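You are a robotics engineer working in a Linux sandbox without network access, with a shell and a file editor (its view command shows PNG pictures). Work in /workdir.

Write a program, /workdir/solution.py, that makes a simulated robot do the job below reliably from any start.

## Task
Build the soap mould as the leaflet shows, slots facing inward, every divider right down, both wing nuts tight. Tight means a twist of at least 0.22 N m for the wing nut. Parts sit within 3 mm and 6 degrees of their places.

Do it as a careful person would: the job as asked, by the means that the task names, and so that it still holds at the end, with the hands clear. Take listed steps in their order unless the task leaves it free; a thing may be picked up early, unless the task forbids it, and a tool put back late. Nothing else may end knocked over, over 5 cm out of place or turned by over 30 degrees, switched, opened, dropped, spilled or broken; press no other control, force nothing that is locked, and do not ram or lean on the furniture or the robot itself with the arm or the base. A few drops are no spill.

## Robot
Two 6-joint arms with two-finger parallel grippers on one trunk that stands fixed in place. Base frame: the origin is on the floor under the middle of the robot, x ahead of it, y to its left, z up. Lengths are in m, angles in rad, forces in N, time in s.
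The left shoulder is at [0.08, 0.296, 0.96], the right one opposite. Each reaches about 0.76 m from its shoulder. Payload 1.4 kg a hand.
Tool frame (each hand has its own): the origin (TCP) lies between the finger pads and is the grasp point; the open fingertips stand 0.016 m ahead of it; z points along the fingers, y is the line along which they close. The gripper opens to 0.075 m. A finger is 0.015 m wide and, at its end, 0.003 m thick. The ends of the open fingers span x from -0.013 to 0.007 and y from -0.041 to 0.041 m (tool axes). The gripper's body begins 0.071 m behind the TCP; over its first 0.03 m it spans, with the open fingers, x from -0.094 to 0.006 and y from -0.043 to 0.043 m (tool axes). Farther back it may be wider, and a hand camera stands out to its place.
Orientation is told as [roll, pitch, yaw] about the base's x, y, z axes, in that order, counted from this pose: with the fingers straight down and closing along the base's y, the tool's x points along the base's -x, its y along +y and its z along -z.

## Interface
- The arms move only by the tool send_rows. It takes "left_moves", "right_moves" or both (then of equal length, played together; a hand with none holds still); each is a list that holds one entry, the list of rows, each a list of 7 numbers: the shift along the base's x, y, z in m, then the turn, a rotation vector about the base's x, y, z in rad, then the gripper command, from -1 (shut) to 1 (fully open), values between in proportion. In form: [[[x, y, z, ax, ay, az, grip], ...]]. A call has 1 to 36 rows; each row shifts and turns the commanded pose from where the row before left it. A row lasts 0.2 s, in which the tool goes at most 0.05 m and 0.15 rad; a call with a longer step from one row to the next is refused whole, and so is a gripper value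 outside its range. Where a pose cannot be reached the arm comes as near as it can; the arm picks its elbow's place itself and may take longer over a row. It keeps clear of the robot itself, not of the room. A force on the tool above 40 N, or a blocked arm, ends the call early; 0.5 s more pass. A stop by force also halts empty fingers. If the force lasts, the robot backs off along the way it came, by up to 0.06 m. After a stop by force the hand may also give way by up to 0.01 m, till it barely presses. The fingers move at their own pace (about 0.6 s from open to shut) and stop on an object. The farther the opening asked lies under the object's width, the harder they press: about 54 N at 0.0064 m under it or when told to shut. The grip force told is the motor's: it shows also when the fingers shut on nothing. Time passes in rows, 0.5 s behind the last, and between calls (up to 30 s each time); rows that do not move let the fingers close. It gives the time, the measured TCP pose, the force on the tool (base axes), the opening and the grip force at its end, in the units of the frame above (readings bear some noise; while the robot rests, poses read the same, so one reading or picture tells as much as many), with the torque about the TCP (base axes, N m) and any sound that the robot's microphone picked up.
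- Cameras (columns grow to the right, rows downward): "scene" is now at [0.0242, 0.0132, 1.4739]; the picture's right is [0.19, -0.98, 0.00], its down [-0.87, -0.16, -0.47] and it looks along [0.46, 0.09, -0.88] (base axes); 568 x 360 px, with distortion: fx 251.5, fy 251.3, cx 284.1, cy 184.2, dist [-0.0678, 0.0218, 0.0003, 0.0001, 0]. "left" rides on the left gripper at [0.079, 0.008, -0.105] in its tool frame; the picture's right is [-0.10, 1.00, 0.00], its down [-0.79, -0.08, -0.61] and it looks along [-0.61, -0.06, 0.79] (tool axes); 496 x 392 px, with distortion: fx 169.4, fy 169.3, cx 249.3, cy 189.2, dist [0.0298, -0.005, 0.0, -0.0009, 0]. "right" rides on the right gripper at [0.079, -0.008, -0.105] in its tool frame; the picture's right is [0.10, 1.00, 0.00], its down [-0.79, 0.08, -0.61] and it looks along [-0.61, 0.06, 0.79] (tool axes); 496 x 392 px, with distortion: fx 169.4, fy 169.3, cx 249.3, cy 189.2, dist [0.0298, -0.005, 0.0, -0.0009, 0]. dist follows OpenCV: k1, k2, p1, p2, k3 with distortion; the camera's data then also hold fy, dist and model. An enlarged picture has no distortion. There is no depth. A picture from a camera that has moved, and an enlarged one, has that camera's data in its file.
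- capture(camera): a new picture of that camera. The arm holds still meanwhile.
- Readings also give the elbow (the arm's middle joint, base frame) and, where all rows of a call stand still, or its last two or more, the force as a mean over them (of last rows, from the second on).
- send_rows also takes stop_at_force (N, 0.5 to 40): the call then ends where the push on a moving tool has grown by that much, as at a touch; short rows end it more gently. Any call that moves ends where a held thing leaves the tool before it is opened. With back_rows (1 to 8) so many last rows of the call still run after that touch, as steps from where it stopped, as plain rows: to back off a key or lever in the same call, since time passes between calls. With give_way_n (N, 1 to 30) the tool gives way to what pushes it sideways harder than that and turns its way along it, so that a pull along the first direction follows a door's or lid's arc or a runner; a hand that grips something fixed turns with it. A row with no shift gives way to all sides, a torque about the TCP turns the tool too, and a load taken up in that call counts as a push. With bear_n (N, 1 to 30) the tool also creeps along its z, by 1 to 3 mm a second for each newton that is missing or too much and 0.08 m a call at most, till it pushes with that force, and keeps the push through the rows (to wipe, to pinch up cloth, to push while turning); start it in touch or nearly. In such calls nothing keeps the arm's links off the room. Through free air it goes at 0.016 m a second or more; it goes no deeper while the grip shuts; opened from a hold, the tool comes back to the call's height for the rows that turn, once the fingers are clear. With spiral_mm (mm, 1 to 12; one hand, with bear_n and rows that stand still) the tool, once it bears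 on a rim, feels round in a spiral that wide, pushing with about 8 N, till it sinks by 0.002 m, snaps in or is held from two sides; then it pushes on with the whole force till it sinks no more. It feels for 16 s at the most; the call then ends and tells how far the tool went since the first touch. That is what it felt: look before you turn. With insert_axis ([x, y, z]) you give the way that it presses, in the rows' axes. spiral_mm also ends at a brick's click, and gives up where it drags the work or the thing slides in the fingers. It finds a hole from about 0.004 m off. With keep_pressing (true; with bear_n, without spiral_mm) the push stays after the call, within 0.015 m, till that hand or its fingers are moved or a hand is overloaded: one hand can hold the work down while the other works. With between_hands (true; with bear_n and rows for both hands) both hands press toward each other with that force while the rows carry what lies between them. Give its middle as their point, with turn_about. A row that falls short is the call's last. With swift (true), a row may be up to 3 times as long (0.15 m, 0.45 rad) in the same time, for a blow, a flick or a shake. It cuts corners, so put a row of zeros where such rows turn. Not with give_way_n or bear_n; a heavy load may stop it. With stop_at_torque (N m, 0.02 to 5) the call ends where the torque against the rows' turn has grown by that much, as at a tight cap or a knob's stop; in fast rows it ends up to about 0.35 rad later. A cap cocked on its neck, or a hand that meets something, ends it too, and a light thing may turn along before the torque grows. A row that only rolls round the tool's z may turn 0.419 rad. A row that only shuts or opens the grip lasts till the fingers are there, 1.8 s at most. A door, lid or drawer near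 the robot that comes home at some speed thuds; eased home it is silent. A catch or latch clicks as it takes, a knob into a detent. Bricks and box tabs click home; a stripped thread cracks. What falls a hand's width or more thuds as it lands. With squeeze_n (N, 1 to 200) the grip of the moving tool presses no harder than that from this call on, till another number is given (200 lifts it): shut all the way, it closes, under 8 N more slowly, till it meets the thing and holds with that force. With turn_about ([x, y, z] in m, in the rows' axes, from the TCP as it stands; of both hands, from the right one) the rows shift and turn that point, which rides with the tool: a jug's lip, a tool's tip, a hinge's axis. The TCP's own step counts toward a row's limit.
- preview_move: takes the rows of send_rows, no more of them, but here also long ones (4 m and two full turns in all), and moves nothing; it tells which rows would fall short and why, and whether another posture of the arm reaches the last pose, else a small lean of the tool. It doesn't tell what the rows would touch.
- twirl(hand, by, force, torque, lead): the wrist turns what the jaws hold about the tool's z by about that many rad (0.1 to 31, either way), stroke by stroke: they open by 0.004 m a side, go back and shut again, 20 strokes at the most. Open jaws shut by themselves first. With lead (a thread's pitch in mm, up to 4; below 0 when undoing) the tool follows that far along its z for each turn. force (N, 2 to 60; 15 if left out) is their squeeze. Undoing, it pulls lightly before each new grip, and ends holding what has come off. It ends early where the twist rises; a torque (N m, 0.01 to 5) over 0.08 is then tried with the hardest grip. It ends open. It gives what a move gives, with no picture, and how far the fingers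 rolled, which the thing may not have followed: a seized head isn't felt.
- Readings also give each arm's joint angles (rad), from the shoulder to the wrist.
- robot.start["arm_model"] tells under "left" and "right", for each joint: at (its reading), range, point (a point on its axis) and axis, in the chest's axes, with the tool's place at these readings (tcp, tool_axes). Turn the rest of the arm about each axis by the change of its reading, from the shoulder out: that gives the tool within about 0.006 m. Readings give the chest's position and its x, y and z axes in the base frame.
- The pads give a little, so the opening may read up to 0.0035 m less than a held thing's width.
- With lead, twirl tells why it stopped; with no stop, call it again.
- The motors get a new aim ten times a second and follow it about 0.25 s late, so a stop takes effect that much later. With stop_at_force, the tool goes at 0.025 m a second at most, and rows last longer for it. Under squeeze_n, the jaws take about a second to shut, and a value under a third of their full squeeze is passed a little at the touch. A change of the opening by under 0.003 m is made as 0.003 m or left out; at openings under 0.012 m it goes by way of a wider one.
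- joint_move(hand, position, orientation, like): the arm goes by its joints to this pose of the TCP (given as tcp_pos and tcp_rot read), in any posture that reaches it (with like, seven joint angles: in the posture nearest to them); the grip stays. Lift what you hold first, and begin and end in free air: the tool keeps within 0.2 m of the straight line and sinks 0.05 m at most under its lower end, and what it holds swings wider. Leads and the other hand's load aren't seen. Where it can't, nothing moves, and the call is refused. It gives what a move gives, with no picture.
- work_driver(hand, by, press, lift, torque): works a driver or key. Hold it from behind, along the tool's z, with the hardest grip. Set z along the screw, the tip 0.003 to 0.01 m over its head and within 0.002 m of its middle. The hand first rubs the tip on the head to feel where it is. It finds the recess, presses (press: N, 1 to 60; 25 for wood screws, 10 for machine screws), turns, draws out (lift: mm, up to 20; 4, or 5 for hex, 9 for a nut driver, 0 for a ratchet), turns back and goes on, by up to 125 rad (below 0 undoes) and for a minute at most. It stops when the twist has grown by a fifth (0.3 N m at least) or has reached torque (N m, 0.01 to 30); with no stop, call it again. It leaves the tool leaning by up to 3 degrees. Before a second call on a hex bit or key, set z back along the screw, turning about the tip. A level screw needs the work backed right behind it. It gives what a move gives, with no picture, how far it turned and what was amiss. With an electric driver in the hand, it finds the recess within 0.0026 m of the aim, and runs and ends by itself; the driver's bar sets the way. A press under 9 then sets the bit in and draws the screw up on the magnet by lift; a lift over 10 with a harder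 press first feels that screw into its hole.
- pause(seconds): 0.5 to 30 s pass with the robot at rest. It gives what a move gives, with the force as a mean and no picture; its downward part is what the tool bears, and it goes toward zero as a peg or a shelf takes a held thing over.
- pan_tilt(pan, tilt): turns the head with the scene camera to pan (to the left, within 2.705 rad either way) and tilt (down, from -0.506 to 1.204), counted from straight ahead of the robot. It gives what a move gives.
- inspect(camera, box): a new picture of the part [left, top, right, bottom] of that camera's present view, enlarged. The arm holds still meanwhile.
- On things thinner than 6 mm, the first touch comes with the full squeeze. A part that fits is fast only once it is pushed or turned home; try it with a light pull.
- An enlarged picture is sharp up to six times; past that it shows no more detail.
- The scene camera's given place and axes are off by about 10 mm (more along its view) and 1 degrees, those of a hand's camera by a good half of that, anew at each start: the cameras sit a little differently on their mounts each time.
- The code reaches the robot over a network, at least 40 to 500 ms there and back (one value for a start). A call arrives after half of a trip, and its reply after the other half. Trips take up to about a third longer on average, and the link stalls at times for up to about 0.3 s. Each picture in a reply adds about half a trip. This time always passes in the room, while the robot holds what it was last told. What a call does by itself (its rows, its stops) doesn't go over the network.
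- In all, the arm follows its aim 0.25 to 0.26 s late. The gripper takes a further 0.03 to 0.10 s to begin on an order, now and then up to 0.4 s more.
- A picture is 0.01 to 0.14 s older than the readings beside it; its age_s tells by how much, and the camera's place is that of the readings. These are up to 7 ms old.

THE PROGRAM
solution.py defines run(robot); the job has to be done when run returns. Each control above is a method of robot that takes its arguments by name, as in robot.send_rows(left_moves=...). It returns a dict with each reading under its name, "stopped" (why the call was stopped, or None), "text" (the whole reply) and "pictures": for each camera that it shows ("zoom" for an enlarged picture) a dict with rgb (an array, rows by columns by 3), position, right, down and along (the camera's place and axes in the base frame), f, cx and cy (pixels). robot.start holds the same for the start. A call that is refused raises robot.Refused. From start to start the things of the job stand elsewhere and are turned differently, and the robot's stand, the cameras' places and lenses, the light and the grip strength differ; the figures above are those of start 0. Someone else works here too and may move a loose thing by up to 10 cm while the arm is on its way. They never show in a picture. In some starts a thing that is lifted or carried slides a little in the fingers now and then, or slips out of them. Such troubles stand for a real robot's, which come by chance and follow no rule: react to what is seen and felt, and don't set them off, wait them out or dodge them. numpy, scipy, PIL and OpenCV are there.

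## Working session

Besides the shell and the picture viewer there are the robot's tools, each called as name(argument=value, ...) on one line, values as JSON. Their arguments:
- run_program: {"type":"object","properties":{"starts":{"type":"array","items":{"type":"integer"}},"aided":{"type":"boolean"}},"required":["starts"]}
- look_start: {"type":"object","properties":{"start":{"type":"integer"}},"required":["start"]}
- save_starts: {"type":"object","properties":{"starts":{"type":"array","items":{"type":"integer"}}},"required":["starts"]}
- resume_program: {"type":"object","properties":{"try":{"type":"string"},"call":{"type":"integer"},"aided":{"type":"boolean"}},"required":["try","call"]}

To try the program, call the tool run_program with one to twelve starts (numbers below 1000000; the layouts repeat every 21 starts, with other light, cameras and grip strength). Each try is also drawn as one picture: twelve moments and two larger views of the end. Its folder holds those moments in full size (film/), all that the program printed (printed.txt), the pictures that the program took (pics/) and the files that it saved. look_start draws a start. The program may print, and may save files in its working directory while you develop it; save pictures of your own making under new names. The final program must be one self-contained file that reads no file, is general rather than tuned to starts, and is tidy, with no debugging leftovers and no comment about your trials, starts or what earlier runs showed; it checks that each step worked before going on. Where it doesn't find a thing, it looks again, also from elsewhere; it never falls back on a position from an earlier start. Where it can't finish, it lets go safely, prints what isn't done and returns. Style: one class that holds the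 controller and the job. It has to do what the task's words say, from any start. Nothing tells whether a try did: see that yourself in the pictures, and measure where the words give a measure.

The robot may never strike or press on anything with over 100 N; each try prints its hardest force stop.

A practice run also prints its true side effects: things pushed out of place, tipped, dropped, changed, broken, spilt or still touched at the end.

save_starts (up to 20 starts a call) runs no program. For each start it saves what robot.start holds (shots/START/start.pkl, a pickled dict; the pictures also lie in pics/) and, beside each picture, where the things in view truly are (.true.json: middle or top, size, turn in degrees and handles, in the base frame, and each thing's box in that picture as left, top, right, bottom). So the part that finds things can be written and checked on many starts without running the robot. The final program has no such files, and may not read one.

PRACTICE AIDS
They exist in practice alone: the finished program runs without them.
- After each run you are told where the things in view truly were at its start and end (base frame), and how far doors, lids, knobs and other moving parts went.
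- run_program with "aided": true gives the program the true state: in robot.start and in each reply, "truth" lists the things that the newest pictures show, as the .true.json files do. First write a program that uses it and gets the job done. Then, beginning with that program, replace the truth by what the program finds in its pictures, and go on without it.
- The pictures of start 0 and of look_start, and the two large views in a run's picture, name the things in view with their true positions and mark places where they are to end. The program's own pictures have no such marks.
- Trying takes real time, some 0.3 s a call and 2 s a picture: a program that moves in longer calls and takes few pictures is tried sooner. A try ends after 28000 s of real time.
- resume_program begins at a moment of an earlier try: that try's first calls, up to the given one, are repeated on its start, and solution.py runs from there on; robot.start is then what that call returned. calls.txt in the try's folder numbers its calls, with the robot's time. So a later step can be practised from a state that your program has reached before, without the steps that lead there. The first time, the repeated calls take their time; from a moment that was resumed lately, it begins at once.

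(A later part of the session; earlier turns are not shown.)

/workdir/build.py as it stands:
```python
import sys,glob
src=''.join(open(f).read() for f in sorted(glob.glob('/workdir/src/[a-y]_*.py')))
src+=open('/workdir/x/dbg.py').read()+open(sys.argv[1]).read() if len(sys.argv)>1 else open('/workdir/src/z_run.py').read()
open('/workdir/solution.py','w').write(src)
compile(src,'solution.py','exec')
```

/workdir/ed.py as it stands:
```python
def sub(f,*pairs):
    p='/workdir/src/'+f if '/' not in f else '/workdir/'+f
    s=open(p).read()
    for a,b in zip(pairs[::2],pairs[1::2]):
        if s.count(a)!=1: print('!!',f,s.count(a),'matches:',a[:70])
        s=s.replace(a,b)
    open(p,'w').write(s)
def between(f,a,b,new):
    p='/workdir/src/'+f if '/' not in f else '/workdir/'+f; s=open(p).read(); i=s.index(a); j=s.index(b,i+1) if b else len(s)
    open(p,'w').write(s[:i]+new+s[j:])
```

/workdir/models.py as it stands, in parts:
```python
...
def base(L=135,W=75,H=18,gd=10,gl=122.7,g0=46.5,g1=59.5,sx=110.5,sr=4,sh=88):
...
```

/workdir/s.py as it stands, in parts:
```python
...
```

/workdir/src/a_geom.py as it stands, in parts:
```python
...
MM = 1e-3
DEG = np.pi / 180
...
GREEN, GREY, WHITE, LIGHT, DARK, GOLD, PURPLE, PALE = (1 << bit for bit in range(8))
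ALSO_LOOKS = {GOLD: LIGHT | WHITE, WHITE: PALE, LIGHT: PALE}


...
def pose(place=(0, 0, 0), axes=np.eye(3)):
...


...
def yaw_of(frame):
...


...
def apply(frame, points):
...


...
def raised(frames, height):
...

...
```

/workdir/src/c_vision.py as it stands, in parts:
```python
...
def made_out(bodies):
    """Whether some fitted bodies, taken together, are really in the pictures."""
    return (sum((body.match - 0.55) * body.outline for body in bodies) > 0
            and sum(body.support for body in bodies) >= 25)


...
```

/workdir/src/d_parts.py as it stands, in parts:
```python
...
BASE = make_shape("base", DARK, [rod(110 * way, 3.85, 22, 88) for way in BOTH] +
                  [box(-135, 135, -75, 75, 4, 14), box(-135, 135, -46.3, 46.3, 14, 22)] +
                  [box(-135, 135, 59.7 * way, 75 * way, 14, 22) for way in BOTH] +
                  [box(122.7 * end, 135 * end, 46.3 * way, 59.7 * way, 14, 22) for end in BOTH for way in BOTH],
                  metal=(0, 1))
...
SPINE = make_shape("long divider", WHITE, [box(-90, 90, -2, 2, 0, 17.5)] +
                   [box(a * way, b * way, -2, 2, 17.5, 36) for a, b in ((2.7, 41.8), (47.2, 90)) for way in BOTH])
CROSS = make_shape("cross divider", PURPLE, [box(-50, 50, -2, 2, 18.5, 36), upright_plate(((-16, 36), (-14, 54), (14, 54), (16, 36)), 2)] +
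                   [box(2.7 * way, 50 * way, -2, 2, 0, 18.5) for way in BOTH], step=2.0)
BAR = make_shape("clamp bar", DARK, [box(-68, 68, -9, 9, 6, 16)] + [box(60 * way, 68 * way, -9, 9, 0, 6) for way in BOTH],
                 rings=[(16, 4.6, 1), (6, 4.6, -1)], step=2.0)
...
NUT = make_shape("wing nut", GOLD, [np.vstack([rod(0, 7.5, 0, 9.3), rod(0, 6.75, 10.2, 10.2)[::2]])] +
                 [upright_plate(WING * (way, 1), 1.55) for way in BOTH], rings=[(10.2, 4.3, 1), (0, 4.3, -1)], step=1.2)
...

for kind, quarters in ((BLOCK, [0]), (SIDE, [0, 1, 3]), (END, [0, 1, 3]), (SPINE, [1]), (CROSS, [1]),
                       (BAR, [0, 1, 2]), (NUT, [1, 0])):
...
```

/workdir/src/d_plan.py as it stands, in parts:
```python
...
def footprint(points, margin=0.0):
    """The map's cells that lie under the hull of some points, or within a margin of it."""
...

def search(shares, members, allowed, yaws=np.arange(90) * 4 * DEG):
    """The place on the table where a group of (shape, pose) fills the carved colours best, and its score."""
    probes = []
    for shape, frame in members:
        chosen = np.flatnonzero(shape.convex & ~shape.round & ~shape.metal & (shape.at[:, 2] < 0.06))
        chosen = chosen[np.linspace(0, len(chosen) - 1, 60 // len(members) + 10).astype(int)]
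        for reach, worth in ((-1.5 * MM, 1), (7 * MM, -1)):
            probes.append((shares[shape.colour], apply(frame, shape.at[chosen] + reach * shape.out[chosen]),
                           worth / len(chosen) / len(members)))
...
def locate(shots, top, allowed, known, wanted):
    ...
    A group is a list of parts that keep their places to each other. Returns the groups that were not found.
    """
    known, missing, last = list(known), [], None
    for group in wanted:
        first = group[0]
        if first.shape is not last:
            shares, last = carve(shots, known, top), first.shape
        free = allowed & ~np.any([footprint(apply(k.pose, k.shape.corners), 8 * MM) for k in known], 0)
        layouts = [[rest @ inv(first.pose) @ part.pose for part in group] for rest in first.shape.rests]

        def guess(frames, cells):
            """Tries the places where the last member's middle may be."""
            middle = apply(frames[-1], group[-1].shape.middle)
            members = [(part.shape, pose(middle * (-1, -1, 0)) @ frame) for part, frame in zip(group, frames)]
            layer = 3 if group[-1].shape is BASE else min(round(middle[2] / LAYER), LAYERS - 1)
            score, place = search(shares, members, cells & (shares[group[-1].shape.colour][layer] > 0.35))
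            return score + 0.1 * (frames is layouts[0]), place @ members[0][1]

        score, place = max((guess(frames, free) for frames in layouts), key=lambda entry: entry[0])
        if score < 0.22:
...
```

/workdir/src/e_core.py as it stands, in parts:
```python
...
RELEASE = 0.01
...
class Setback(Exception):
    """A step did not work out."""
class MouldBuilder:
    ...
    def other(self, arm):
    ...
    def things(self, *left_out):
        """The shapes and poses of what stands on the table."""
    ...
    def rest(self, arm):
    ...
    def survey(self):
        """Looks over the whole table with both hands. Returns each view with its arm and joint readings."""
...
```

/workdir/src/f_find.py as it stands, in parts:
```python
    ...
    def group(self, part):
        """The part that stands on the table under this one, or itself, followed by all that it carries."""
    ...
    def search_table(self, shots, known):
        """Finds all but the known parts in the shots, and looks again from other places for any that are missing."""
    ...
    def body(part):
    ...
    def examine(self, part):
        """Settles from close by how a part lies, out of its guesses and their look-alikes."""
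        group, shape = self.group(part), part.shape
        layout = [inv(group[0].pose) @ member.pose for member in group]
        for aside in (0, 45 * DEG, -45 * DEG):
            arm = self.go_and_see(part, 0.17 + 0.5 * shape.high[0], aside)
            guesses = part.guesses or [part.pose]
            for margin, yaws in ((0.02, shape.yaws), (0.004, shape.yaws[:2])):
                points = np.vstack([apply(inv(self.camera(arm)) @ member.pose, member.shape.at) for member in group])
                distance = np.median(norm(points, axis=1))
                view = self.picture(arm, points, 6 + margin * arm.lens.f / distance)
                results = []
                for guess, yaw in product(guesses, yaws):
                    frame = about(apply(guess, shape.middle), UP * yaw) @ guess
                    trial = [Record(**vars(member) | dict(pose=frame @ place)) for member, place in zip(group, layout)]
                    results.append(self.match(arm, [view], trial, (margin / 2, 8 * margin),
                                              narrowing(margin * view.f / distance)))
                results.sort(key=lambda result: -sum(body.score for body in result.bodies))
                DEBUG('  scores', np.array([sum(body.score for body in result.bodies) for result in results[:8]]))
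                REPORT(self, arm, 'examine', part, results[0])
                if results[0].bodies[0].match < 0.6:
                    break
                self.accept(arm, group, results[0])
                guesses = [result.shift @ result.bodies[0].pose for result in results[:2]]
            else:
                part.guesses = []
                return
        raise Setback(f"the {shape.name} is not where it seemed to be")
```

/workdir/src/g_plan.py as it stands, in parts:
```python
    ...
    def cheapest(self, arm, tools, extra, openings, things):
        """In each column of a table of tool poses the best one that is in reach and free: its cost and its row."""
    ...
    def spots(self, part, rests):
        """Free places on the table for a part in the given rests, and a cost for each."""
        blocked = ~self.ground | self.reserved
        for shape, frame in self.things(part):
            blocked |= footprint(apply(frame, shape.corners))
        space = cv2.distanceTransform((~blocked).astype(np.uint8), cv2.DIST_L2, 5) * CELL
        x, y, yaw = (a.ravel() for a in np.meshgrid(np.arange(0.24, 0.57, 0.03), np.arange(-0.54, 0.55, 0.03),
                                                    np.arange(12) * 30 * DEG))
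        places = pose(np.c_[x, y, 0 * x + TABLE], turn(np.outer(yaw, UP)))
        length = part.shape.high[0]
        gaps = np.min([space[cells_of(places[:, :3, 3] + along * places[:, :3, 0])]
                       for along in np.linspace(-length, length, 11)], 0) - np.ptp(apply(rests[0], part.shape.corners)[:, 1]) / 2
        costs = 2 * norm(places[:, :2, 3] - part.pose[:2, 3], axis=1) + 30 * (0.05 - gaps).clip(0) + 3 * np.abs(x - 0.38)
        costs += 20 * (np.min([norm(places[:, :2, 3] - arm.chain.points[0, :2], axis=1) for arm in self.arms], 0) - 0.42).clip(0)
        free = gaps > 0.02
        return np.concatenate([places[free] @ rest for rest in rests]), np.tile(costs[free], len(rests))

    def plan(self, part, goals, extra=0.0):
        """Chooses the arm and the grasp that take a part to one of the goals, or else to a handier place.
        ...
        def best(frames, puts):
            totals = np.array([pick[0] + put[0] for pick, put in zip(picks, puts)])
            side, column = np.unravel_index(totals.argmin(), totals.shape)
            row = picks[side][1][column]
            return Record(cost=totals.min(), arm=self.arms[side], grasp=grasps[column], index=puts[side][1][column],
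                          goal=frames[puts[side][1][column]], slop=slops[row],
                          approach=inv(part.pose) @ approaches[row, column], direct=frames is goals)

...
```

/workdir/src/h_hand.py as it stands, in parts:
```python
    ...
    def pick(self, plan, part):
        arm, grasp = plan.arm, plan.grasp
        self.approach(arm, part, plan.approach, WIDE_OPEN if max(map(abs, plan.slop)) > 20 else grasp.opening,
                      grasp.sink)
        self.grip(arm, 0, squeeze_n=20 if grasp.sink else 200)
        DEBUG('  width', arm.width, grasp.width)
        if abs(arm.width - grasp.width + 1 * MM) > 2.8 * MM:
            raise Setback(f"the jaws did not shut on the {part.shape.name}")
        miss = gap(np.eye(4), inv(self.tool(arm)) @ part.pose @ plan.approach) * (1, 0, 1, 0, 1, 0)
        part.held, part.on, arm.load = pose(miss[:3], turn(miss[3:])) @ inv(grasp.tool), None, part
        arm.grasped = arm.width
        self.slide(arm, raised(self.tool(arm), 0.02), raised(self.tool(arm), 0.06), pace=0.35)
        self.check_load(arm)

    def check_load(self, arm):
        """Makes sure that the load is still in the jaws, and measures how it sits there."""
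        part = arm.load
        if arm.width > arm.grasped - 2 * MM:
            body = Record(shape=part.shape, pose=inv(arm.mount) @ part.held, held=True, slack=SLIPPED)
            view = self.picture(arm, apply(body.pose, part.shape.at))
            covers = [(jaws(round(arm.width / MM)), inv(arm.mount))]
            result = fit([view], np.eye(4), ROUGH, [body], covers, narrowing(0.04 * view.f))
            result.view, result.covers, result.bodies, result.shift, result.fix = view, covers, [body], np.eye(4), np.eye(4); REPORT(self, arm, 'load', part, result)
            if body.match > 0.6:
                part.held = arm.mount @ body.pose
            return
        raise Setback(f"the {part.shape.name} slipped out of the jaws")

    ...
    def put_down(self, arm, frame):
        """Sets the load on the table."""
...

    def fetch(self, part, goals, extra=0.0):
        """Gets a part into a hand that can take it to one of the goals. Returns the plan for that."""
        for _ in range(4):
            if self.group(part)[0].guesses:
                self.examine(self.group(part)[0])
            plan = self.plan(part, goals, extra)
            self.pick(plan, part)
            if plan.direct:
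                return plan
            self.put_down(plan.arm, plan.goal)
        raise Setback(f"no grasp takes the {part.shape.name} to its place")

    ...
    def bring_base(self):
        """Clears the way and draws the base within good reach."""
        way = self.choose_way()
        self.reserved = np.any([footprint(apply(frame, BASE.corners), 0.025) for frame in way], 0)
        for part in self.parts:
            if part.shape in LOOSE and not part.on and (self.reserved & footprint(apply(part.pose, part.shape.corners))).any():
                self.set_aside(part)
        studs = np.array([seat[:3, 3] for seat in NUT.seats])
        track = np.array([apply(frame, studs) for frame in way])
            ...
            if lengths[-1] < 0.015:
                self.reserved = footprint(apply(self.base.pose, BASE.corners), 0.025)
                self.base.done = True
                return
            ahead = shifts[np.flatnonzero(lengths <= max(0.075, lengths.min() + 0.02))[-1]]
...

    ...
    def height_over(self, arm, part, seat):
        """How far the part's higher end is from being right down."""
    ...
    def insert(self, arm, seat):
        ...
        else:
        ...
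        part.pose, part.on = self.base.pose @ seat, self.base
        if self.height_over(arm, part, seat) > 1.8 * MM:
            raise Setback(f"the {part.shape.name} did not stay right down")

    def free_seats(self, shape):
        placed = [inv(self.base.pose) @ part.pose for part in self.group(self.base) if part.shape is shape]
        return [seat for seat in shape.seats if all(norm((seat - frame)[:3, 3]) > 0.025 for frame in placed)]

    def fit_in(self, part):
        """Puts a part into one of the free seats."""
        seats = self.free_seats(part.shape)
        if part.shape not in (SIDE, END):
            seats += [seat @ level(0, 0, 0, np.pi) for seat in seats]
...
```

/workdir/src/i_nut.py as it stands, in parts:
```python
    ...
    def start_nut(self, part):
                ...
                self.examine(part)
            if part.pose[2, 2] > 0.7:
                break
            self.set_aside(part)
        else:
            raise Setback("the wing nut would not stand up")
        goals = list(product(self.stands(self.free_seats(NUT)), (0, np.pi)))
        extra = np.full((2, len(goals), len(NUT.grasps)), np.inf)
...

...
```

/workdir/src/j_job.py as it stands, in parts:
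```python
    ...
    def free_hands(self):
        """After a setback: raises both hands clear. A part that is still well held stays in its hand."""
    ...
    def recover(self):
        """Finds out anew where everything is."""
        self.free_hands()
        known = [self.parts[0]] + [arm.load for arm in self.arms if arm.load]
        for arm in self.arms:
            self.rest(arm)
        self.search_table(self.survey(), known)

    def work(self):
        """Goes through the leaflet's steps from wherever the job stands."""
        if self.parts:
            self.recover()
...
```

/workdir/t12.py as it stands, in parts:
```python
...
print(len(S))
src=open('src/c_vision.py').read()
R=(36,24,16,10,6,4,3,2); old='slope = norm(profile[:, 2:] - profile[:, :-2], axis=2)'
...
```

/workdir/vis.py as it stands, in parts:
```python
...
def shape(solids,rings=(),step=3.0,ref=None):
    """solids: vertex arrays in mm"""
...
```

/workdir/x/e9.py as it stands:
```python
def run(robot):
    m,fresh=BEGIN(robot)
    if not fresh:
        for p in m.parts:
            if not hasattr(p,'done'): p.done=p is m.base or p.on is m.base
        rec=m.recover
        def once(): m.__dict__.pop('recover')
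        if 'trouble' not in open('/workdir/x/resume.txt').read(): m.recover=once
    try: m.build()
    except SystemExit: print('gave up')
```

```bash
cd /workdir && cat > /tmp/p.py <<'EOF'
from ed import sub, between
sub('src/a_geom.py', "ALSO_LOOKS = {GOLD: LIGHT | WHITE, WHITE: PALE, LIGHT: PALE}\n",
    "ALSO_LOOKS = {GOLD: LIGHT | WHITE, WHITE: PALE, LIGHT: PALE}\n")
sub('src/c_vision.py', """    return (sum((body.match - 0.55) * body.outline for body in bodies) > 0
""", """    return (sum((body.match - (0.35 if body.shape.colour == GOLD else 0.55)) * body.outline for body in bodies) > 0
""")
sub('src/d_plan.py', """        layouts = [[rest @ inv(first.pose) @ part.pose for part in group] for rest in first.shape.rests]
""", """        layouts = [[rest @ inv(first.pose) @ part.pose for part in group] for rest in first.shape.rests]
        steps = 10 if len(group) > 1 and first.pose[2, 3] else 45  # a group that was seen before keeps its heading
        yaws = yaw_of(first.pose) + np.arange(-steps, steps) * 4 * DEG
""", "cells & (shares[group[-1].shape.colour][layer] > 0.35))", "cells & (shares[group[-1].shape.colour][layer] > 0.35), yaws)",
 "def search(shares, members, allowed, yaws=np.arange(90) * 4 * DEG):", "def search(shares, members, allowed, yaws):")
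sub('src/f_find.py', "                if results[0].bodies[0].match < 0.6:", "                if not made_out(results[0].bodies):")
sub('src/h_hand.py', "            if body.match > 0.6:\n", "            if made_out([body]):\n",
"""        for _ in range(4):
            if self.group(part)[0].guesses:
""", """        for arm in [each for each in self.arms if each.load is part]:
            tools = (goals @ inv(part.held))[:, None]
            costs = np.broadcast_to(extra, (2, len(goals), len(part.shape.grasps)))[self.arms.index(arm)]
            cost, row = self.cheapest(arm, tools, costs[:, part.grasp, None], [arm.width + RELEASE], self.things())
            part.chances -= 1
            if cost[0] < np.inf and part.chances >= 0:
                return Record(arm=arm, index=row[0], goal=goals[row[0]])
            self.lay_down(arm)
        for _ in range(4):
            if self.group(part)[0].guesses:
""",
"""        arm.grasped = arm.width
""", """        arm.grasped, part.grasp, part.chances = arm.width, plan.column, 1
""",
"""    def fetch(self, part, goals, extra=0.0):""", """    def lay_down(self, arm):
        \"\"\"Sets the load on any free place that its grasp allows, upright if it can be.\"\"\"
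        part = arm.load
        for rests in ([np.eye(4)], part.shape.rests):
            frames, costs = self.spots(part, rests)
            cost, row = self.cheapest(arm, (frames @ inv(part.held))[:, None], costs[:, None], [arm.width + RELEASE], self.things())
            if cost[0] < np.inf:
                return self.put_down(arm, frames[row[0]])
        raise Setback(f"there is no place for the {part.shape.name}")

    def fetch(self, part, goals, extra=0.0):""",
"""    def free_seats(self, shape):
        placed = [inv(self.base.pose) @ part.pose for part in self.group(self.base) if part.shape is shape]
        return [seat for seat in shape.seats if all(norm((seat - frame)[:3, 3]) > 0.025 for frame in placed)]
""", """    def free_seats(self, part):
        placed = [inv(self.base.pose) @ other.pose for other in self.group(self.base)
                  if other.shape is part.shape and other is not part]
        return [seat for seat in part.shape.seats if all(norm((seat - frame)[:2, 3]) > 0.025 for frame in placed)]
""", "        seats = self.free_seats(part.shape)\n", "        seats = self.free_seats(part)\n",
"""        if self.height_over(arm, part, seat) > 1.8 * MM:
            raise Setback(f"the {part.shape.name} did not stay right down")
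""", """        if (height := self.height_over(arm, part, seat)) > 1.8 * MM:
            part.pose = raised(part.pose, height)
            raise Setback(f"the {part.shape.name} did not stay right down")
""",
"""                self.reserved = footprint(apply(self.base.pose, BASE.corners), 0.025)
                self.base.done = True
""", """                self.reserved, self.base.done, self.workplace = False, True, self.base.pose
""")
sub('src/g_plan.py', "grasp=grasps[column], index=", "grasp=grasps[column], column=column, index=",
"""            blocked |= footprint(apply(frame, shape.corners))
""", """            blocked |= footprint(apply(frame, shape.corners), 0.025 * (shape is BASE))
""")
sub('src/i_nut.py', "self.free_seats(NUT)", "self.free_seats(part)",
"""            if part.pose[2, 2] > 0.7:
                break
""", """            if part.pose[2, 2] > 0.7 or part.held is not None:
                break
""")
sub('src/j_job.py', """        self.search_table(self.survey(), known)
""", """        self.search_table(self.survey(), known)
        self.examine(self.base)
        if self.base.done and not any(part.shape is BAR for part in self.group(self.base)):
            self.base.done = norm(apply(self.base.pose, BASE.corners) - apply(self.workplace, BASE.corners), axis=1).max() < 0.04
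""", """        self.free_hands()
        for arm in self.arms:
            self.rest(arm)
        left =""", """        self.free_hands()
        for arm in self.arms:
            if arm.load:
                self.lay_down(arm)
            self.rest(arm)
        left =""")
EOF
PYTHONPATH=. python3 /tmp/p.py && grep -n "rests" src/*.py | head -30; cat t10.py | head -30
```

```text
src/d_parts.py:52:    kind.rests = [resting(kind, quarter) for quarter in quarters]
src/d_parts.py:54:BASE.rests, BASE.yaws = [np.eye(4)], np.zeros(1)
src/d_plan.py:156:        layouts = [[rest @ inv(first.pose) @ part.pose for part in group] for rest in first.shape.rests]
src/g_plan.py:22:    def spots(self, part, rests):
src/g_plan.py:23:        """Free places on the table for a part in the given rests, and a cost for each."""
src/g_plan.py:33:                       for along in np.linspace(-length, length, 11)], 0) - np.ptp(apply(rests[0], part.shape.corners)[:, 1]) / 2
src/g_plan.py:37:        return np.concatenate([places[free] @ rest for rest in rests]), np.tile(costs[free], len(rests))
src/g_plan.py:69:            frames, detours = self.spots(part, [np.eye(4)] if upright else NUT.rests[:1])
src/h_hand.py:76:        rest = max(part.shape.rests, key=lambda entry: entry[2, :3] @ part.pose[2, :3])
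src/h_hand.py:85:        for rests in ([np.eye(4)], part.shape.rests):
src/h_hand.py:86:            frames, costs = self.spots(part, rests)
src/h_hand.py:115:        rests = [pose(-UP * (part.shape.corners @ lean[2]).min(), lean) for lean in leans]
src/h_hand.py:116:        frames, costs = self.spots(part, rests)
from lib import *
import json
from dev import rpy
np.set_printoptions(precision=3,suppress=True,linewidth=200)
def truth(s):
    T={}
    for c in ['scene','left','right']:
        for t in json.load(open(f'shots/{s}/pics/000_{c}.true.json'))['things']: T[(t['name'],tuple(t['centre']))]=t
    return [T[k] for k in sorted(T)]
if __name__=='__main__':
 for s in range(20):
    d=pickle.load(open(f'shots/{s}/start.pkl','rb')); ch={k:make_chain(d['arm_model'][k],np.array(d['chest position'])) for k in('left','right')}
    if s<1:
      for k in ch:
        H=pose(d[k+'_tcp_pos'],rpy(d[k+'_tcp_rot'])); q,m=inverse(ch[k],H); print(q+STRAIGHT,d[k+'_joint angles'],m,gap(forward(ch[k],q)[0],H),ch[k].limits.ravel())
    line=''
    for t in truth(s):
        n=t['name']
        if n not in('long mould side','short mould end','clamp bar','long divider','cross divider'): continue
        yaw=np.radians(t['yaw']+(90 if n=='clamp bar' else 0)); half={'long mould side':.06,'short mould end':.03,'clamp bar':.04,'long divider':.06,'cross divider':.0}[n]
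        P=level(t['centre'][0],t['centre'][1],t['foot_top_z'][1]-0.002,yaw); best=None
        for slop in (0,15,30,45,60):
          for tl in (0,10,20,30,40,50):
            G=np.array([P@pose((x,0,0),turn(UP*(f+sl*slop*DEG))@turn([0,a*tl*DEG,0])@FINGERS_DOWN) for x in(-half,0,half) for f in(0,np.pi) for a in(1,-1) for sl in(1,-1)])
            U=G.copy();U[:,2,3]+=0.04
            m=max(np.minimum(inverse(c,G)[1],inverse(c,U)[1]).max() for c in ch.values())
            if m>0.08: best=(slop,tl);break
          if best:break
        if best is None or best[0]>0 or best[1]>20: line+=f" {n.split()[0]}-{n.split()[-1]}{t['centre'][:2]}:{best}"
    print(s,line)
```

```bash
cd /workdir && cat > /tmp/p.py <<'EOF'
from ed import sub, between
sub('src/d_parts.py', "(SPINE, [1]), (CROSS, [1]),", "(SPINE, [1, 0]), (CROSS, [1, 0]),")
EOF
PYTHONPATH=. python3 /tmp/p.py && python3 build.py x/e9.py
```

```text
(no output)
```

run_program(starts=[1,2,3,5], aided=true)

```text
start 1: the program ran to its end; ended at 754 s after 376 calls; force stops 0; side effects: mould side is still touched; picture: runs/030_start1/film.png
truly, at the start (base frame, m): mould base middle [0.51, -0.091, 0.784], turned -113.0 degrees; long mould side middle [0.313, 0.275, 0.764], turned -84.0 degrees; short mould end middle [0.439, 0.193, 0.76], turned 66.0 degrees; clamp bar middle [0.296, -0.113, 0.748], turned 33.0 degrees; long mould side middle [0.37, 0.213, 0.764], turned 84.0 degrees; short mould end middle [0.457, 0.092, 0.76], turned 173.0 degrees; clamp bar middle [0.496, 0.324, 0.748], turned -39.0 degrees; long divider middle [0.396, -0.409, 0.764], turned -120.0 degrees; cross divider middle [0.308, -0.357, 0.773], turned -120.0 degrees; cross divider middle [0.337, -0.374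, 0.773], turned -120.0 degrees; cross divider middle [0.367, -0.391, 0.773], turned -120.0 degrees; wing nut middle [0.297, -0.27, 0.747], turned 98.0 degrees; wing nut middle [0.297, -0.505, 0.747], turned -168.0 degrees; divider block middle [0.352, -0.383, 0.747], turned -120.0 degrees
truly, at the end (base frame, m): mould base middle [0.356, -0.031, 0.784], turned -90.0 degrees; long mould side middle [0.303, -0.031, 0.778], turned -90.0 degrees; short mould end middle [0.439, 0.193, 0.76], turned 66.0 degrees; clamp bar middle [0.423, -0.519, 0.748], turned -58.0 degrees; long mould side middle [0.42, -0.01, 0.893], turned 95.0 degrees; short mould end middle [0.431, 0.408, 0.76], turned -88.0 degrees; clamp bar middle [0.496, 0.324, 0.748], turned -39.0 degrees; long divider middle [0.396, -0.409, 0.764], turned -120.0 degrees; cross divider middle [0.308, -0.357, 0.773], turned -120.0 degrees; cross divider middle [0.337, -0.374, 0.773], turned -120.0 degrees; cross divider middle [0.367, -0.391, 0.773], turned -120.0 degrees; wing nut middle [0.297, -0.27, 0.747], turned 98.0 degrees; wing nut middle [0.297, -0.505, 0.747], turned -168.0 degrees; leaflet middle [0.77, -0.018, 0.873], turned -96.0 degrees
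-0.1  0.1 -0.1] held [ 0.8 -0.2 -0.4  0.6  0.1 -0.1]
  from [11.2  1.5 49.6  2.8 -2.3  1.5]
#68 side r SIDE z3.8 0.94/538 0.93/184 1.00/334 shift [0. 0. 0.] fix [0. 0. 0.]
   change [ 0.4  0.2  1.  -0.5 -0.1  0.1]
  at [15.6  3.4 35.2  3.7 -2.5  2.8] [-0.9  0.5 -2. ]
#69 look l BASE z6.1 0.99/220 0.99/352 0.77/177 shift [-0.2  0.3 -0.1] fix [ 0.2 -0.  -0.1] held [-1.  -0.1 -0.1  0.5  0.  -0.1]
  from [14.2 -1.4 52.7  3.1 -2.3  2.5]
#70 side r SIDE z3.8 0.96/633 0.96/188 1.00/335 shift [0. 0. 0.] fix [0. 0. 0.]
   change [ 0.4  0.3 -1.5 -0.3 -0.3  0.1]
  at [14.4 -1.8 40.2  2.6 -2.4  2.9] [ 7.  -4.9 -1. ]
#71 look l BASE z6.0 0.99/219 0.99/361 0.87/213 shift [-0.2  0.5 -0. ] fix [ 0.3 -0.1 -0. ] held [ 0.2 -0.2 -0.2  0.4  0.2 -0.1]
  from [13.1 -3.3 55.7  2.8 -2.   2.7]
#72 side r SIDE z3.9 0.96/632 0.96/187 1.00/337 shift [0. 0. 0.] fix [0. 0. 0.]
   change [ 0.2  0.2  0.5 -0.4 -0.3  0.1]
  at [13.2 -2.1 46.5  2.4 -2.1  2.8] [-0.1 -0.3 -1.2]
#73 look l BASE z6.0 0.93/219 0.99/358 0.87/214 shift [ 1.  -1.7 -0.1] fix [-1.7  0.2 -0. ] held [-0.1 -0.2 -0.2  0.4  0.1 -0.1]
  from [12.5 -4.  56.   2.5 -2.1  2.7]
#74 side r SIDE z3.9 0.97/630 0.96/187 1.00/345 shift [0. 0. 0.] fix [0. 0. 0.]
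   change [-1.  -0.1  3.6 -0.4  0.1 -0. ]
  at [11.5 -3.9 48.9  2.3 -1.8  2.6] [-2.8  2.5 -1.7]
#75 look l BASE z6.0 0.89/214 0.99/341 0.79/183 shift [0.3 2.4 0.3] fix [ 1.5 -0.3 -0.2] held [-0.  -0.1 -0.2  0.2  0.1  0. ]
  from [12.3 -4.  55.   2.7 -2.   2.8]
#76 side r SIDE z3.8 0.96/635 0.96/187 1.00/348 shift [0. 0. 0.] fix [0. 0. 0.]
   change [ 2.1  0.2 -2.8 -0.2 -0.5  0. ]
  at [15.7 -3.6 42.4  2.5 -2.3  2.7] [ 5.4 -2.2 -0.5]
#77 look l BASE z6.0 0.93/212 0.99/358 0.87/208 shift [-1.  -0.9 -0.2] fix [-0.3 -0.  -0. ] held [-0.9 -0.1 -0.3  0.4  0.1 -0.1]
  from [13.3 -3.9 55.9  2.7 -1.9  2.4]
#78 side r SIDE z3.8 0.96/631 0.96/187 1.00/358 shift [0. 0. 0.] fix [0. 0. 0.]
   change [ 0.5  0.1  1.6 -0.3  0.1  0. ]
  at [13.8 -2.9 46.3  2.4 -1.9  2.5] [-8.1  5.5 -2.2]
Setback: the long side would not go in.
  in build > work > fit_in > insert call 370 t 745.3
== saved trouble call 370 t 745.3
Setback: row 1 steps farther than a row can; nothing moved.
  in build > work > recover > free_hands > release > send > f > call > _answer call 373 t 750.7
== saved trouble call 373 t 750.7
Setback: row 1 steps farther than a row can; nothing moved.
  in build > work > recover > free_hands > release > send > f > call > _answer call 376 t 753.7
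== saved trouble call 376 t 753.7
gave up

start 2: the program ran to its end; ended at 446 s after 284 calls; force stops 0; side effects: mould side is still touched; picture: runs/030_start2/film.png
truly, at the start (base frame, m): mould base middle [0.484, 0.043, 0.784], turned -67.0 degrees; long mould side middle [0.331, 0.45, 0.764], turned -87.0 degrees; short mould end middle [0.461, 0.245, 0.76], turned 172.0 degrees; clamp bar middle [0.296, 0.04, 0.748], turned -28.0 degrees; long mould side middle [0.375, 0.37, 0.764], turned 90.0 degrees; short mould end middle [0.531, 0.402, 0.76], turned 175.0 degrees; clamp bar middle [0.483, 0.304, 0.748], turned 89.0 degrees; long divider middle [0.531, -0.248, 0.764], turned -106.0 degrees; cross divider middle [0.433, -0.22, 0.773], turned -106.0 degrees; cross divider middle [0.466, -0.229, 0.773], turned -106.0 degrees; cross divider middle [0.498, -0.238, 0.773], turned -106.0 degrees; wing nut middle [0.322, -0.099, 0.747], turned 31.0 degrees; wing nut middle [0.363, -0.262, 0.747], turned -178.0 degrees; divider block middle [0.482, -0.234, 0.747], turned -106.0 degrees
truly, at the end (base frame, m): mould base middle [0.352, 0.005, 0.784], turned -93.0 degrees; long mould side middle [0.383, 0.04, 0.856], turned 99.0 degrees; clamp bar middle [0.365, -0.356, 0.748], turned -90.0 degrees; long mould side middle [0.375, 0.37, 0.764], turned 90.0 degrees; short mould end middle [0.531, 0.402, 0.76], turned 175.0 degrees; long divider middle [0.531, -0.248, 0.764], turned -106.0 degrees; cross divider middle [0.433, -0.22, 0.773], turned -106.0 degrees; cross divider middle [0.466, -0.229, 0.773], turned -106.0 degrees; cross divider middle [0.498, -0.238, 0.773], turned -106.0 degrees; wing nut middle [0.396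, -0.452, 0.75], turned 150.0 degrees; wing nut middle [0.363, -0.262, 0.747], turned -178.0 degrees; divider block middle [0.482, -0.234, 0.747], turned -106.0 degrees; leaflet middle [0.775, 0.123, 0.873], turned -98.0 degrees
13.1  4.5 -1.8  3.5] [-2.9  2.1 -1.7]
#43 look l BASE z6.0 0.95/591 0.84/145 shift [0.7 0.4 0.1] fix [ 0.1  0.1 -0.1] held [ 0.1 -0.   0.  -0.2 -0.  -0. ]
  from [12.5 11.5 23.   4.2 -1.9  3.4]
#44 side r SIDE z4.0 0.98/550 1.00/397 shift [0. 0. 0.] fix [0. 0. 0.]
   change [ 0.9 -0.  -0.2  0.3  0.1  0. ]
  at [12.7 12.6 16.6  4.5 -1.7  3.5] [ 5.4 -3.9 -1.8]
#45 look l BASE z6.0 0.97/620 0.81/142 shift [0.1 0.1 0. ] fix [ 0.3 -0.1 -0.1] held [-0.9  0.1  0.  -0.2 -0.   0. ]
  from [14.9 13.5 25.6  4.5 -2.3  3.7]
#46 side r SIDE z4.0 0.99/556 1.00/403 shift [0. 0. 0.] fix [0. 0. 0.]
   change [ 0.9 -0.2  0.4  0.3  0.1 -0.1]
  at [13.8 15.9 20.9  4.8 -2.   3.8] [-0.1  1.  -2.1]
#47 look l BASE z5.7 0.98/579 0.85/144 shift [-0.9 -0.8 -0.2] fix [-0.1 -0.  -0. ] held [-1.   0.2 -0.1 -0.3 -0.   0.1]
  from [13.3 14.5 21.7  4.3 -1.9  3.8]
#48 side r SIDE z4.0 0.97/541 1.00/388 shift [0. 0. 0.] fix [0. 0. 0.]
   change [-0.3  0.1 -0.6  0.2 -0.3 -0. ]
  at [13.4 14.9 15.2  5.8 -2.2  5. ] [ 0.7 -1.5 -1. ]
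#49 look l BASE z5.7 0.99/603 0.82/142 shift [0.8 0.8 0.2] fix [-0.1 -0.1 -0.1] held [ 0.3 -0.1  0.1 -0.3  0.   0. ]
  from [15.4 14.1 27.1  5.6 -2.   5. ]
#50 side r SIDE z4.0 0.99/544 1.00/409 shift [0. 0. 0.] fix [0. 0. 0.]
   change [ 0.6 -0.1  0.7  0.3  0.2 -0. ]
  at [16.1 14.7 16.4  5.8 -1.9  5.1] [-0.5 -0.2 -1. ]
#51 look l BASE z5.7 0.99/617 0.87/149 shift [ 0.1 -0.1 -0.1] fix [-0.3  0.   0.1] held [-0.5  0.1 -0.1 -0.3 -0.   0. ]
  from [14.7 14.3 25.9  5.7 -2.1  5.1]
#52 side r SIDE z4.0 0.98/550 0.99/412 shift [0. 0. 0.] fix [0. 0. 0.]
   change [ 0.3 -0.1  0.6  0.2  0.1 -0. ]
  at [16.7 15.1 13.5  6.5 -1.9  6.2] [-1.4  1.1 -0.9]
#53 look l BASE z5.5 1.00/608 0.86/143 shift [-0.1  0.6  0.1] fix [ 0.6 -0.  -0.1] held [-0.4  0.1 -0.2 -0.2  0.   0. ]
  from [17.9 14.8 23.7  6.3 -2.   6.2]
#54 side r SIDE z4.0 0.98/543 1.00/414 shift [0. 0. 0.] fix [0. 0. 0.]
   change [ 0.8  0.  -0.7  0.2 -0.1 -0. ]
  at [17.7 14.1 12.8  6.4 -2.   6.1] [ 1.5 -1.2  0. ]
Setback: the long side would not go in.
  in build > work > fit_in > insert call 278 t 438.7
== saved trouble call 278 t 438.7
Setback: row 1 steps farther than a row can; nothing moved.
  in build > work > recover > free_hands > release > send > f > call > _answer call 281 t 443.2
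== saved trouble call 281 t 443.2
Setback: row 1 steps farther than a row can; nothing moved.
  in build > work > recover > free_hands > release > send > f > call > _answer call 284 t 445.4
== saved trouble call 284 t 445.4
gave up

start 3: the program ran to its end; ended at 273 s after 195 calls; force stops 0; side effects: none; picture: runs/030_start3/film.png
truly, at the start (base frame, m): mould base middle [0.559, 0.067, 0.784], turned 100.0 degrees; long mould side middle [0.349, 0.492, 0.764], turned 87.0 degrees; short mould end middle [0.513, 0.309, 0.76], turned -157.0 degrees; clamp bar middle [0.367, 0.098, 0.748], turned -18.0 degrees; long mould side middle [0.405, 0.33, 0.764], turned -83.0 degrees; short mould end middle [0.624, 0.283, 0.76], turned -60.0 degrees; clamp bar middle [0.559, 0.426, 0.748], turned -13.0 degrees; long divider middle [0.578, -0.242, 0.764], turned -64.0 degrees; cross divider middle [0.486, -0.286, 0.773], turned -64.0 degrees; cross divider middle [0.517, -0.272, 0.773], turned -64.0 degrees; cross divider middle [0.547, -0.257, 0.773], turned -64.0 degrees; wing nut middle [0.415, -0.088, 0.747], turned -81.0 degrees; wing nut middle [0.335, -0.309, 0.747], turned -109.0 degrees; divider block middle [0.532, -0.264, 0.747], turned -64.0 degrees
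truly, at the end (base frame, m): mould base middle [0.559, 0.067, 0.784], turned 100.0 degrees; long mould side middle [0.349, 0.492, 0.764], turned 87.0 degrees; short mould end middle [0.513, 0.309, 0.76], turned -157.0 degrees; clamp bar middle [0.466, 0.432, 0.748], turned 178.0 degrees; long mould side middle [0.405, 0.33, 0.764], turned -83.0 degrees; short mould end middle [0.624, 0.283, 0.76], turned -60.0 degrees; clamp bar middle [0.559, 0.426, 0.748], turned -13.0 degrees; long divider middle [0.578, -0.242, 0.764], turned -64.0 degrees; cross divider middle [0.486, -0.286, 0.773], turned -64.0 degrees; cross divider middle [0.517, -0.272, 0.773], turned -64.0 degrees; cross divider middle [0.547, -0.257, 0.773], turned -64.0 degrees; wing nut middle [0.465, -0.037, 0.747], turned -78.0 degrees; wing nut middle [0.335, -0.309, 0.747], turned -109.0 degrees; divider block middle [0.532, -0.264, 0.747], turned -64.0 degrees; leaflet middle [0.828, 0.062, 0.873], turned -84.0 degrees
k call 133 t 184.3
  scores [  1.88   0.7  -20.47 -22.04 -30.32 -30.71 -30.86 -32.03]
#13 examine r NUT z4.5 0.44/76 shift [ -5.8   4.9 -15.1] fix [-0.2 -0.   0. ]
  scores [ 10.24   9.93 -45.52 -46.63]
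#14 examine r NUT z6.0 0.55/92 shift [ 0.6  0.2 -0.2] fix [ 1.7  0.  -0. ]
plan wing nut [2.43] right slop (0, 0) tip [ 0.   10.6  21.59] tilt [40, -28] to [ 390.   -210.    742.84] 180
#15 look r NUT z6.0 0.30/58 shift [1.7 1.3 0.2] fix [-1.4 -0.1  0.1]
Setback: the wing nut is no longer in its place.
  in build > work > bring_base > set_aside > fetch > pick > approach call 139 t 195.8
== saved trouble call 139 t 195.8
located base [0.43] [554.  86. 740.] -78
located divider block [0.37] [ 540.17 -248.5   740.  ] -60
located long side [0.54 0.21 0.2 ] [344. 414. 740.] -76
located long side [0.59 0.31 0.28] [388. 350. 740.] 99
located clamp bar [0.74 0.5  0.7 ] [446. 452. 740.] 89
located clamp bar [0.57 0.47 0.53] [536. 442. 740.] -101
located short end [0.62 0.21 0.24] [332. 618. 740.] -92
located short end [0.61 0.3  0.3 ] [502. 328. 740.] -154
located wing nut [0.54 0.34] [ 350.27 -304.97  747.57] -121
located base [0.42] [554.  86. 740.] -78
located divider block [0.38] [ 539.84 -247.64  740.  ] -64
located long side [0.65 0.16 0.18] [328. 516. 740.] 89
located long side [0.53 0.17 0.14] [388. 348. 740.] 99
located clamp bar [0.77 0.53 0.65] [446. 448. 740.] -90
located clamp bar [0.57 0.47 0.49] [536. 442. 740.] -101
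located short end [0.55 0.33 0.2 ] [504. 330. 740.] -154
located short end [0.48 0.35 0.34] [610. 306. 740.] 124
located wing nut [0.6  0.32] [ 350.44 -306.68  747.57] -119
located wing nut [0.3  0.21] [473.65 -22.04 747.57] -90
  scores [500.2]
#16 examine l BASE z1.8 0.94/860 shift [2.3 1.3 1. ] fix [ 1.1 -0.1 -0.1]
  scores [490.88]
#17 examine l BASE z2.0 0.95/872 shift [-0.4  0.2  0. ] fix [ 0. -0. -0.]
== saved stock call 189 t 261.9
  scores [  4.36   2.91 -23.1  -30.53 -31.48 -33.64 -34.32 -35.29]
#18 examine r NUT z4.9 0.45/75 shift [ 1.9  0.5 14.8] fix [ 1.1  0.  -0. ]
  scores [  6.23   5.35 -43.92 -46.42]
#19 examine r NUT z6.0 0.53/86 shift [0.  0.1 0.1] fix [0.1 0.  0. ]
plan wing nut [2.42] right slop (0, 0) tip [ 0.   10.6  21.59] tilt [40, -28] to [ 390.   -210.    742.84] 180
#20 look r NUT z5.9 0.29/61 shift [ 1.   1.5 -0.2] fix [-1.3 -0.1  0.1]
Setback: the wing nut is no longer in its place.
  in build > work > bring_base > set_aside > fetch > pick > approach call 195 t 273.0
== saved trouble call 195 t 273.0
gave up

start 5: the program ran to its end; ended at 217 s after 132 calls; force stops 0; side effects: none; picture: runs/030_start5/film.png
truly, at the start (base frame, m): mould base middle [0.494, -0.119, 0.784], turned 94.0 degrees; long mould side middle [0.315, 0.237, 0.764], turned 81.0 degrees; short mould end middle [0.503, 0.114, 0.76], turned -91.0 degrees; clamp bar middle [0.329, -0.003, 0.748], turned 149.0 degrees; long mould side middle [0.401, 0.253, 0.764], turned -109.0 degrees; short mould end middle [0.632, 0.16, 0.76], turned -51.0 degrees; clamp bar middle [0.588, 0.327, 0.748], turned -25.0 degrees; long divider middle [0.531, -0.419, 0.764], turned -104.0 degrees; cross divider middle [0.432, -0.395, 0.773], turned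 -104.0 degrees; cross divider middle [0.465, -0.403, 0.773], turned -104.0 degrees; cross divider middle [0.498, -0.411, 0.773], turned -104.0 degrees; wing nut middle [0.318, -0.158, 0.747], turned -92.0 degrees; wing nut middle [0.314, -0.296, 0.747], turned 149.0 degrees; divider block middle [0.482, -0.407, 0.747], turned -104.0 degrees; leaflet middle [0.76, -0.191, 0.873], turned -81.0 degrees
truly, at the end (base frame, m): mould base middle [0.494, -0.119, 0.784], turned 94.0 degrees; short mould end middle [0.458, 0.208, 0.76], turned 60.0 degrees; clamp bar middle [0.398, 0.447, 0.748], turned -89.0 degrees; long mould side middle [0.401, 0.253, 0.764], turned -109.0 degrees; short mould end middle [0.632, 0.16, 0.76], turned -51.0 degrees; clamp bar middle [0.588, 0.327, 0.748], turned -25.0 degrees; long divider middle [0.531, -0.419, 0.764], turned -104.0 degrees; cross divider middle [0.432, -0.395, 0.773], turned -104.0 degrees; cross divider middle [0.465, -0.403, 0.773], turned -104.0 degrees; cross divider middle [0.498, -0.411, 0.773], turned -104.0 degrees; wing nut middle [0.318, -0.158, 0.747], turned -92.0 degrees; wing nut middle [0.314, -0.296, 0.747], turned 149.0 degrees; divider block middle [0.482, -0.407, 0.747], turned -104.0 degrees
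 shift [ 0.3 -0.2  0.1] fix [ 0.4 -0.1  0. ]
  approach miss [-0.1 -0.5 -0.6  0.1 -0.1  0.3] [0.2 0.2 0.5]
  width 0.0169 0.018000000000000002
#7 load l BAR z2.1 0.93/123 shift [0. 0. 0.] fix [0. 0. 0.] held [-0.7  0.4 -1.7  0.   0.8 -0.1]
#8 load l BAR z2.2 1.00/121 shift [0. 0. 0.] fix [0. 0. 0.] held [ 0.7 -0.1  0.5  0.2 -0.2  0.1]
  put [-1.8 -2.2 -2.  -0.2  0.5  0.3] [-2.2  0.   2.5]
#9 look l BAR z2.5 0.92/167 shift [-0.6  0.2 -0.1] fix [-0.5  0.   0. ]
  scores [134.11 107.1   -0.96  -0.96 -15.95 -15.95]
#10 examine l END z3.4 0.99/206 shift [ 0.1  2.9 -2.4] fix [ 2.1 -0.2  0.3]
  scores [129.39 129.38 101.02 100.98]
#11 examine l END z4.4 0.99/207 shift [ 0.1 -0.   0. ] fix [-0.  -0.1  0.1]
plan short end [1.23] left slop (0, 0) tip [-1.79  0.   40.93] tilt [10, 10] to [450. 210. 740.] 60
#12 look l END z2.8 0.93/165 shift [ 1.8  1.2 -0.2] fix [ 0.9 -0.2 -0. ]
#13 look l END z2.9 0.96/211 shift [-0.8 -2.3  0.1] fix [2.  0.1 0.1]
  approach miss [ 1.2 -0.6  0.6  0.1 -0.  -0.2] [-6.4  2.3  0.2]
  width 0.0091 0.01
#14 load l END z2.6 0.90/135 shift [0. 0. 0.] fix [0. 0. 0.] held [ 0.6 -0.5  0.2 -0.4 -0.4 -0.1]
#15 load l END z2.6 0.95/137 shift [0. 0. 0.] fix [0. 0. 0.] held [ 0.   0.2 -0.4  0.3 -0.   0.1]
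  put [ 1.5 -1.4 -3.7 -0.3 -0.3  0. ] [ 1.7 -0.9  2. ]
#16 look l END z2.9 0.96/242 shift [ 0.1  0.  -0.3] fix [ 2.6 -0.5 -0.6]
  scores [ 58.99  50.28 -23.42 -28.78 -30.58 -30.83 -32.69 -32.87]
#17 examine r NUT z4.7 0.79/154 shift [-0.5  2.6 11.9] fix [-1.9 -0.   0.1]
  scores [ 60.72  60.06 -38.78 -39.48]
#18 examine r NUT z6.0 0.79/148 shift [-0.1 -0.   0.1] fix [-0.4  0.   0. ]
plan wing nut [2.3] right slop (0, 0) tip [ 0.   11.76 19.63] tilt [30, -38] to [ 330.   -390.    742.84] -30
#19 look r NUT z6.0 0.85/160 shift [ 0.3  0.9 -0.1] fix [-1.4  0.   0.2]
#20 look r NUT z6.0 0.86/161 shift [ 0.7 -0.6 -0.2] fix [0.1 0.  0.1]
  approach miss [-21.4  -3.3 -45.8  -1.6  -0.3   2.4] [ 0.6  2.2 -0.1]
Setback: the jaws did not get round the wing nut.
  in build > work > bring_base > set_aside > fetch > pick > approach call 126 t 211.8
== saved trouble call 126 t 211.8
Setback: row 1 steps farther than a row can; nothing moved.
  in build > work > recover > free_hands > release > send > f > call > _answer call 129 t 214.1
== saved trouble call 129 t 214.1
Setback: row 1 steps farther than a row can; nothing moved.
  in build > work > recover > free_hands > release > send > f > call > _answer call 132 t 216.4
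== saved trouble call 132 t 216.4
gave up
```

```bash
cd /workdir && python3 s.py 30 && ls -la --time-style=full-iso runs/030_start*/printed.txt runs/030_start*/dbg/001.jpg; tail -12 runs/030_start5/calls.txt | cut -c1-400
```

```text
030_start1 s69:0p0t b229:3p0t7d ls261:1p1t 
    Setback: the long side would not go in. 
      in fit_in > insert call 370 t 745.3
     t370:1p9t 
    Setback: row 1 steps farther than a row can; nothing moved. 
      in recover > free_hands > release > send > f > call > _answer call 373 t 750.7
     t373:0p0t 
    Setback: row 1 steps farther than a row can; nothing moved. 
      in recover > free_hands > release > send > f > call > _answer call 376 t 753.7
     t376:0p0t 
    gave up
030_start2 s68:0p0t b167:2p0t4d 
    Setback: the long side would not go in. 
      in fit_in > insert call 278 t 438.7
     t278:1p9t 
    Setback: row 1 steps farther than a row can; nothing moved. 
      in recover > free_hands > release > send > f > call > _answer call 281 t 443.2
     t281:0p0t 
    Setback: row 1 steps farther than a row can; nothing moved. 
      in recover > free_hands > release > send > f > call > _answer call 284 t 445.4
     t284:0p0t 
    gave up
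030_start3 s69:0p0t 
    Setback: the wing nut is not where it seemed to be. 
      in bring_base > set_aside > fetch > examine call 97 t 139.5
     t97:1p0t s133:0p0t 
    Setback: the wing nut is no longer in its place. 
      in bring_base > set_aside > fetch > pick > approach call 139 t 195.8
     t139:1p0t s189:0p0t 
    Setback: the wing nut is no longer in its place. 
      in bring_base > set_aside > fetch > pick > approach call 195 t 273.0
     t195:1p0t 
    gave up
030_start5 s68:0p0t 
    Setback: the jaws did not get round the wing nut. 
      in bring_base > set_aside > fetch > pick > approach call 126 t 211.8
     t126:3p0t 
    Setback: row 1 steps farther than a row can; nothing moved. 
      in recover > free_hands > release > send > f > call > _answer call 129 t 214.1
     t129:0p0t 
    Setback: row 1 steps farther than a row can; nothing moved. 
      in recover > free_hands > release > send > f > call > _answer call 132 t 216.4
     t132:0p0t 
    gave up
-rw-r--r-- 1 agent agent 33359 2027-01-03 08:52:59.029110025 +0000 runs/030_start1/dbg/001.jpg
-rw-r--r-- 1 agent agent 13146 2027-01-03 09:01:58.720764202 +0000 runs/030_start1/printed.txt
-rw-r--r-- 1 agent agent 22428 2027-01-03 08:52:49.528050379 +0000 runs/030_start2/dbg/001.jpg
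-rw-r--r-- 1 agent agent  9316 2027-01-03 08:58:28.602037854 +0000 runs/030_start2/printed.txt
-rw-r--r-- 1 agent agent 25958 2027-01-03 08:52:43.311420473 +0000 runs/030_start3/dbg/001.jpg
-rw-r--r-- 1 agent agent  5413 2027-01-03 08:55:28.919479985 +0000 runs/030_start3/printed.txt
-rw-r--r-- 1 agent agent 21810 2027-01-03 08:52:51.637328878 +0000 runs/030_start5/dbg/001.jpg
-rw-r--r-- 1 agent agent  3860 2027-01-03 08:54:31.514148995 +0000 runs/030_start5/printed.txt
119 204.7 s inspect
120 206.1 s send_rows
121 207.0 s send_rows
122 208.2 s send_rows
123 208.5 s inspect
124 209.6 s send_rows
125 210.8 s send_rows
126 211.8 s send_rows
127 212.8 s send_rows
128 214.1 s send_rows
129 215.4 s send_rows
130 216.4 s send_rows
```

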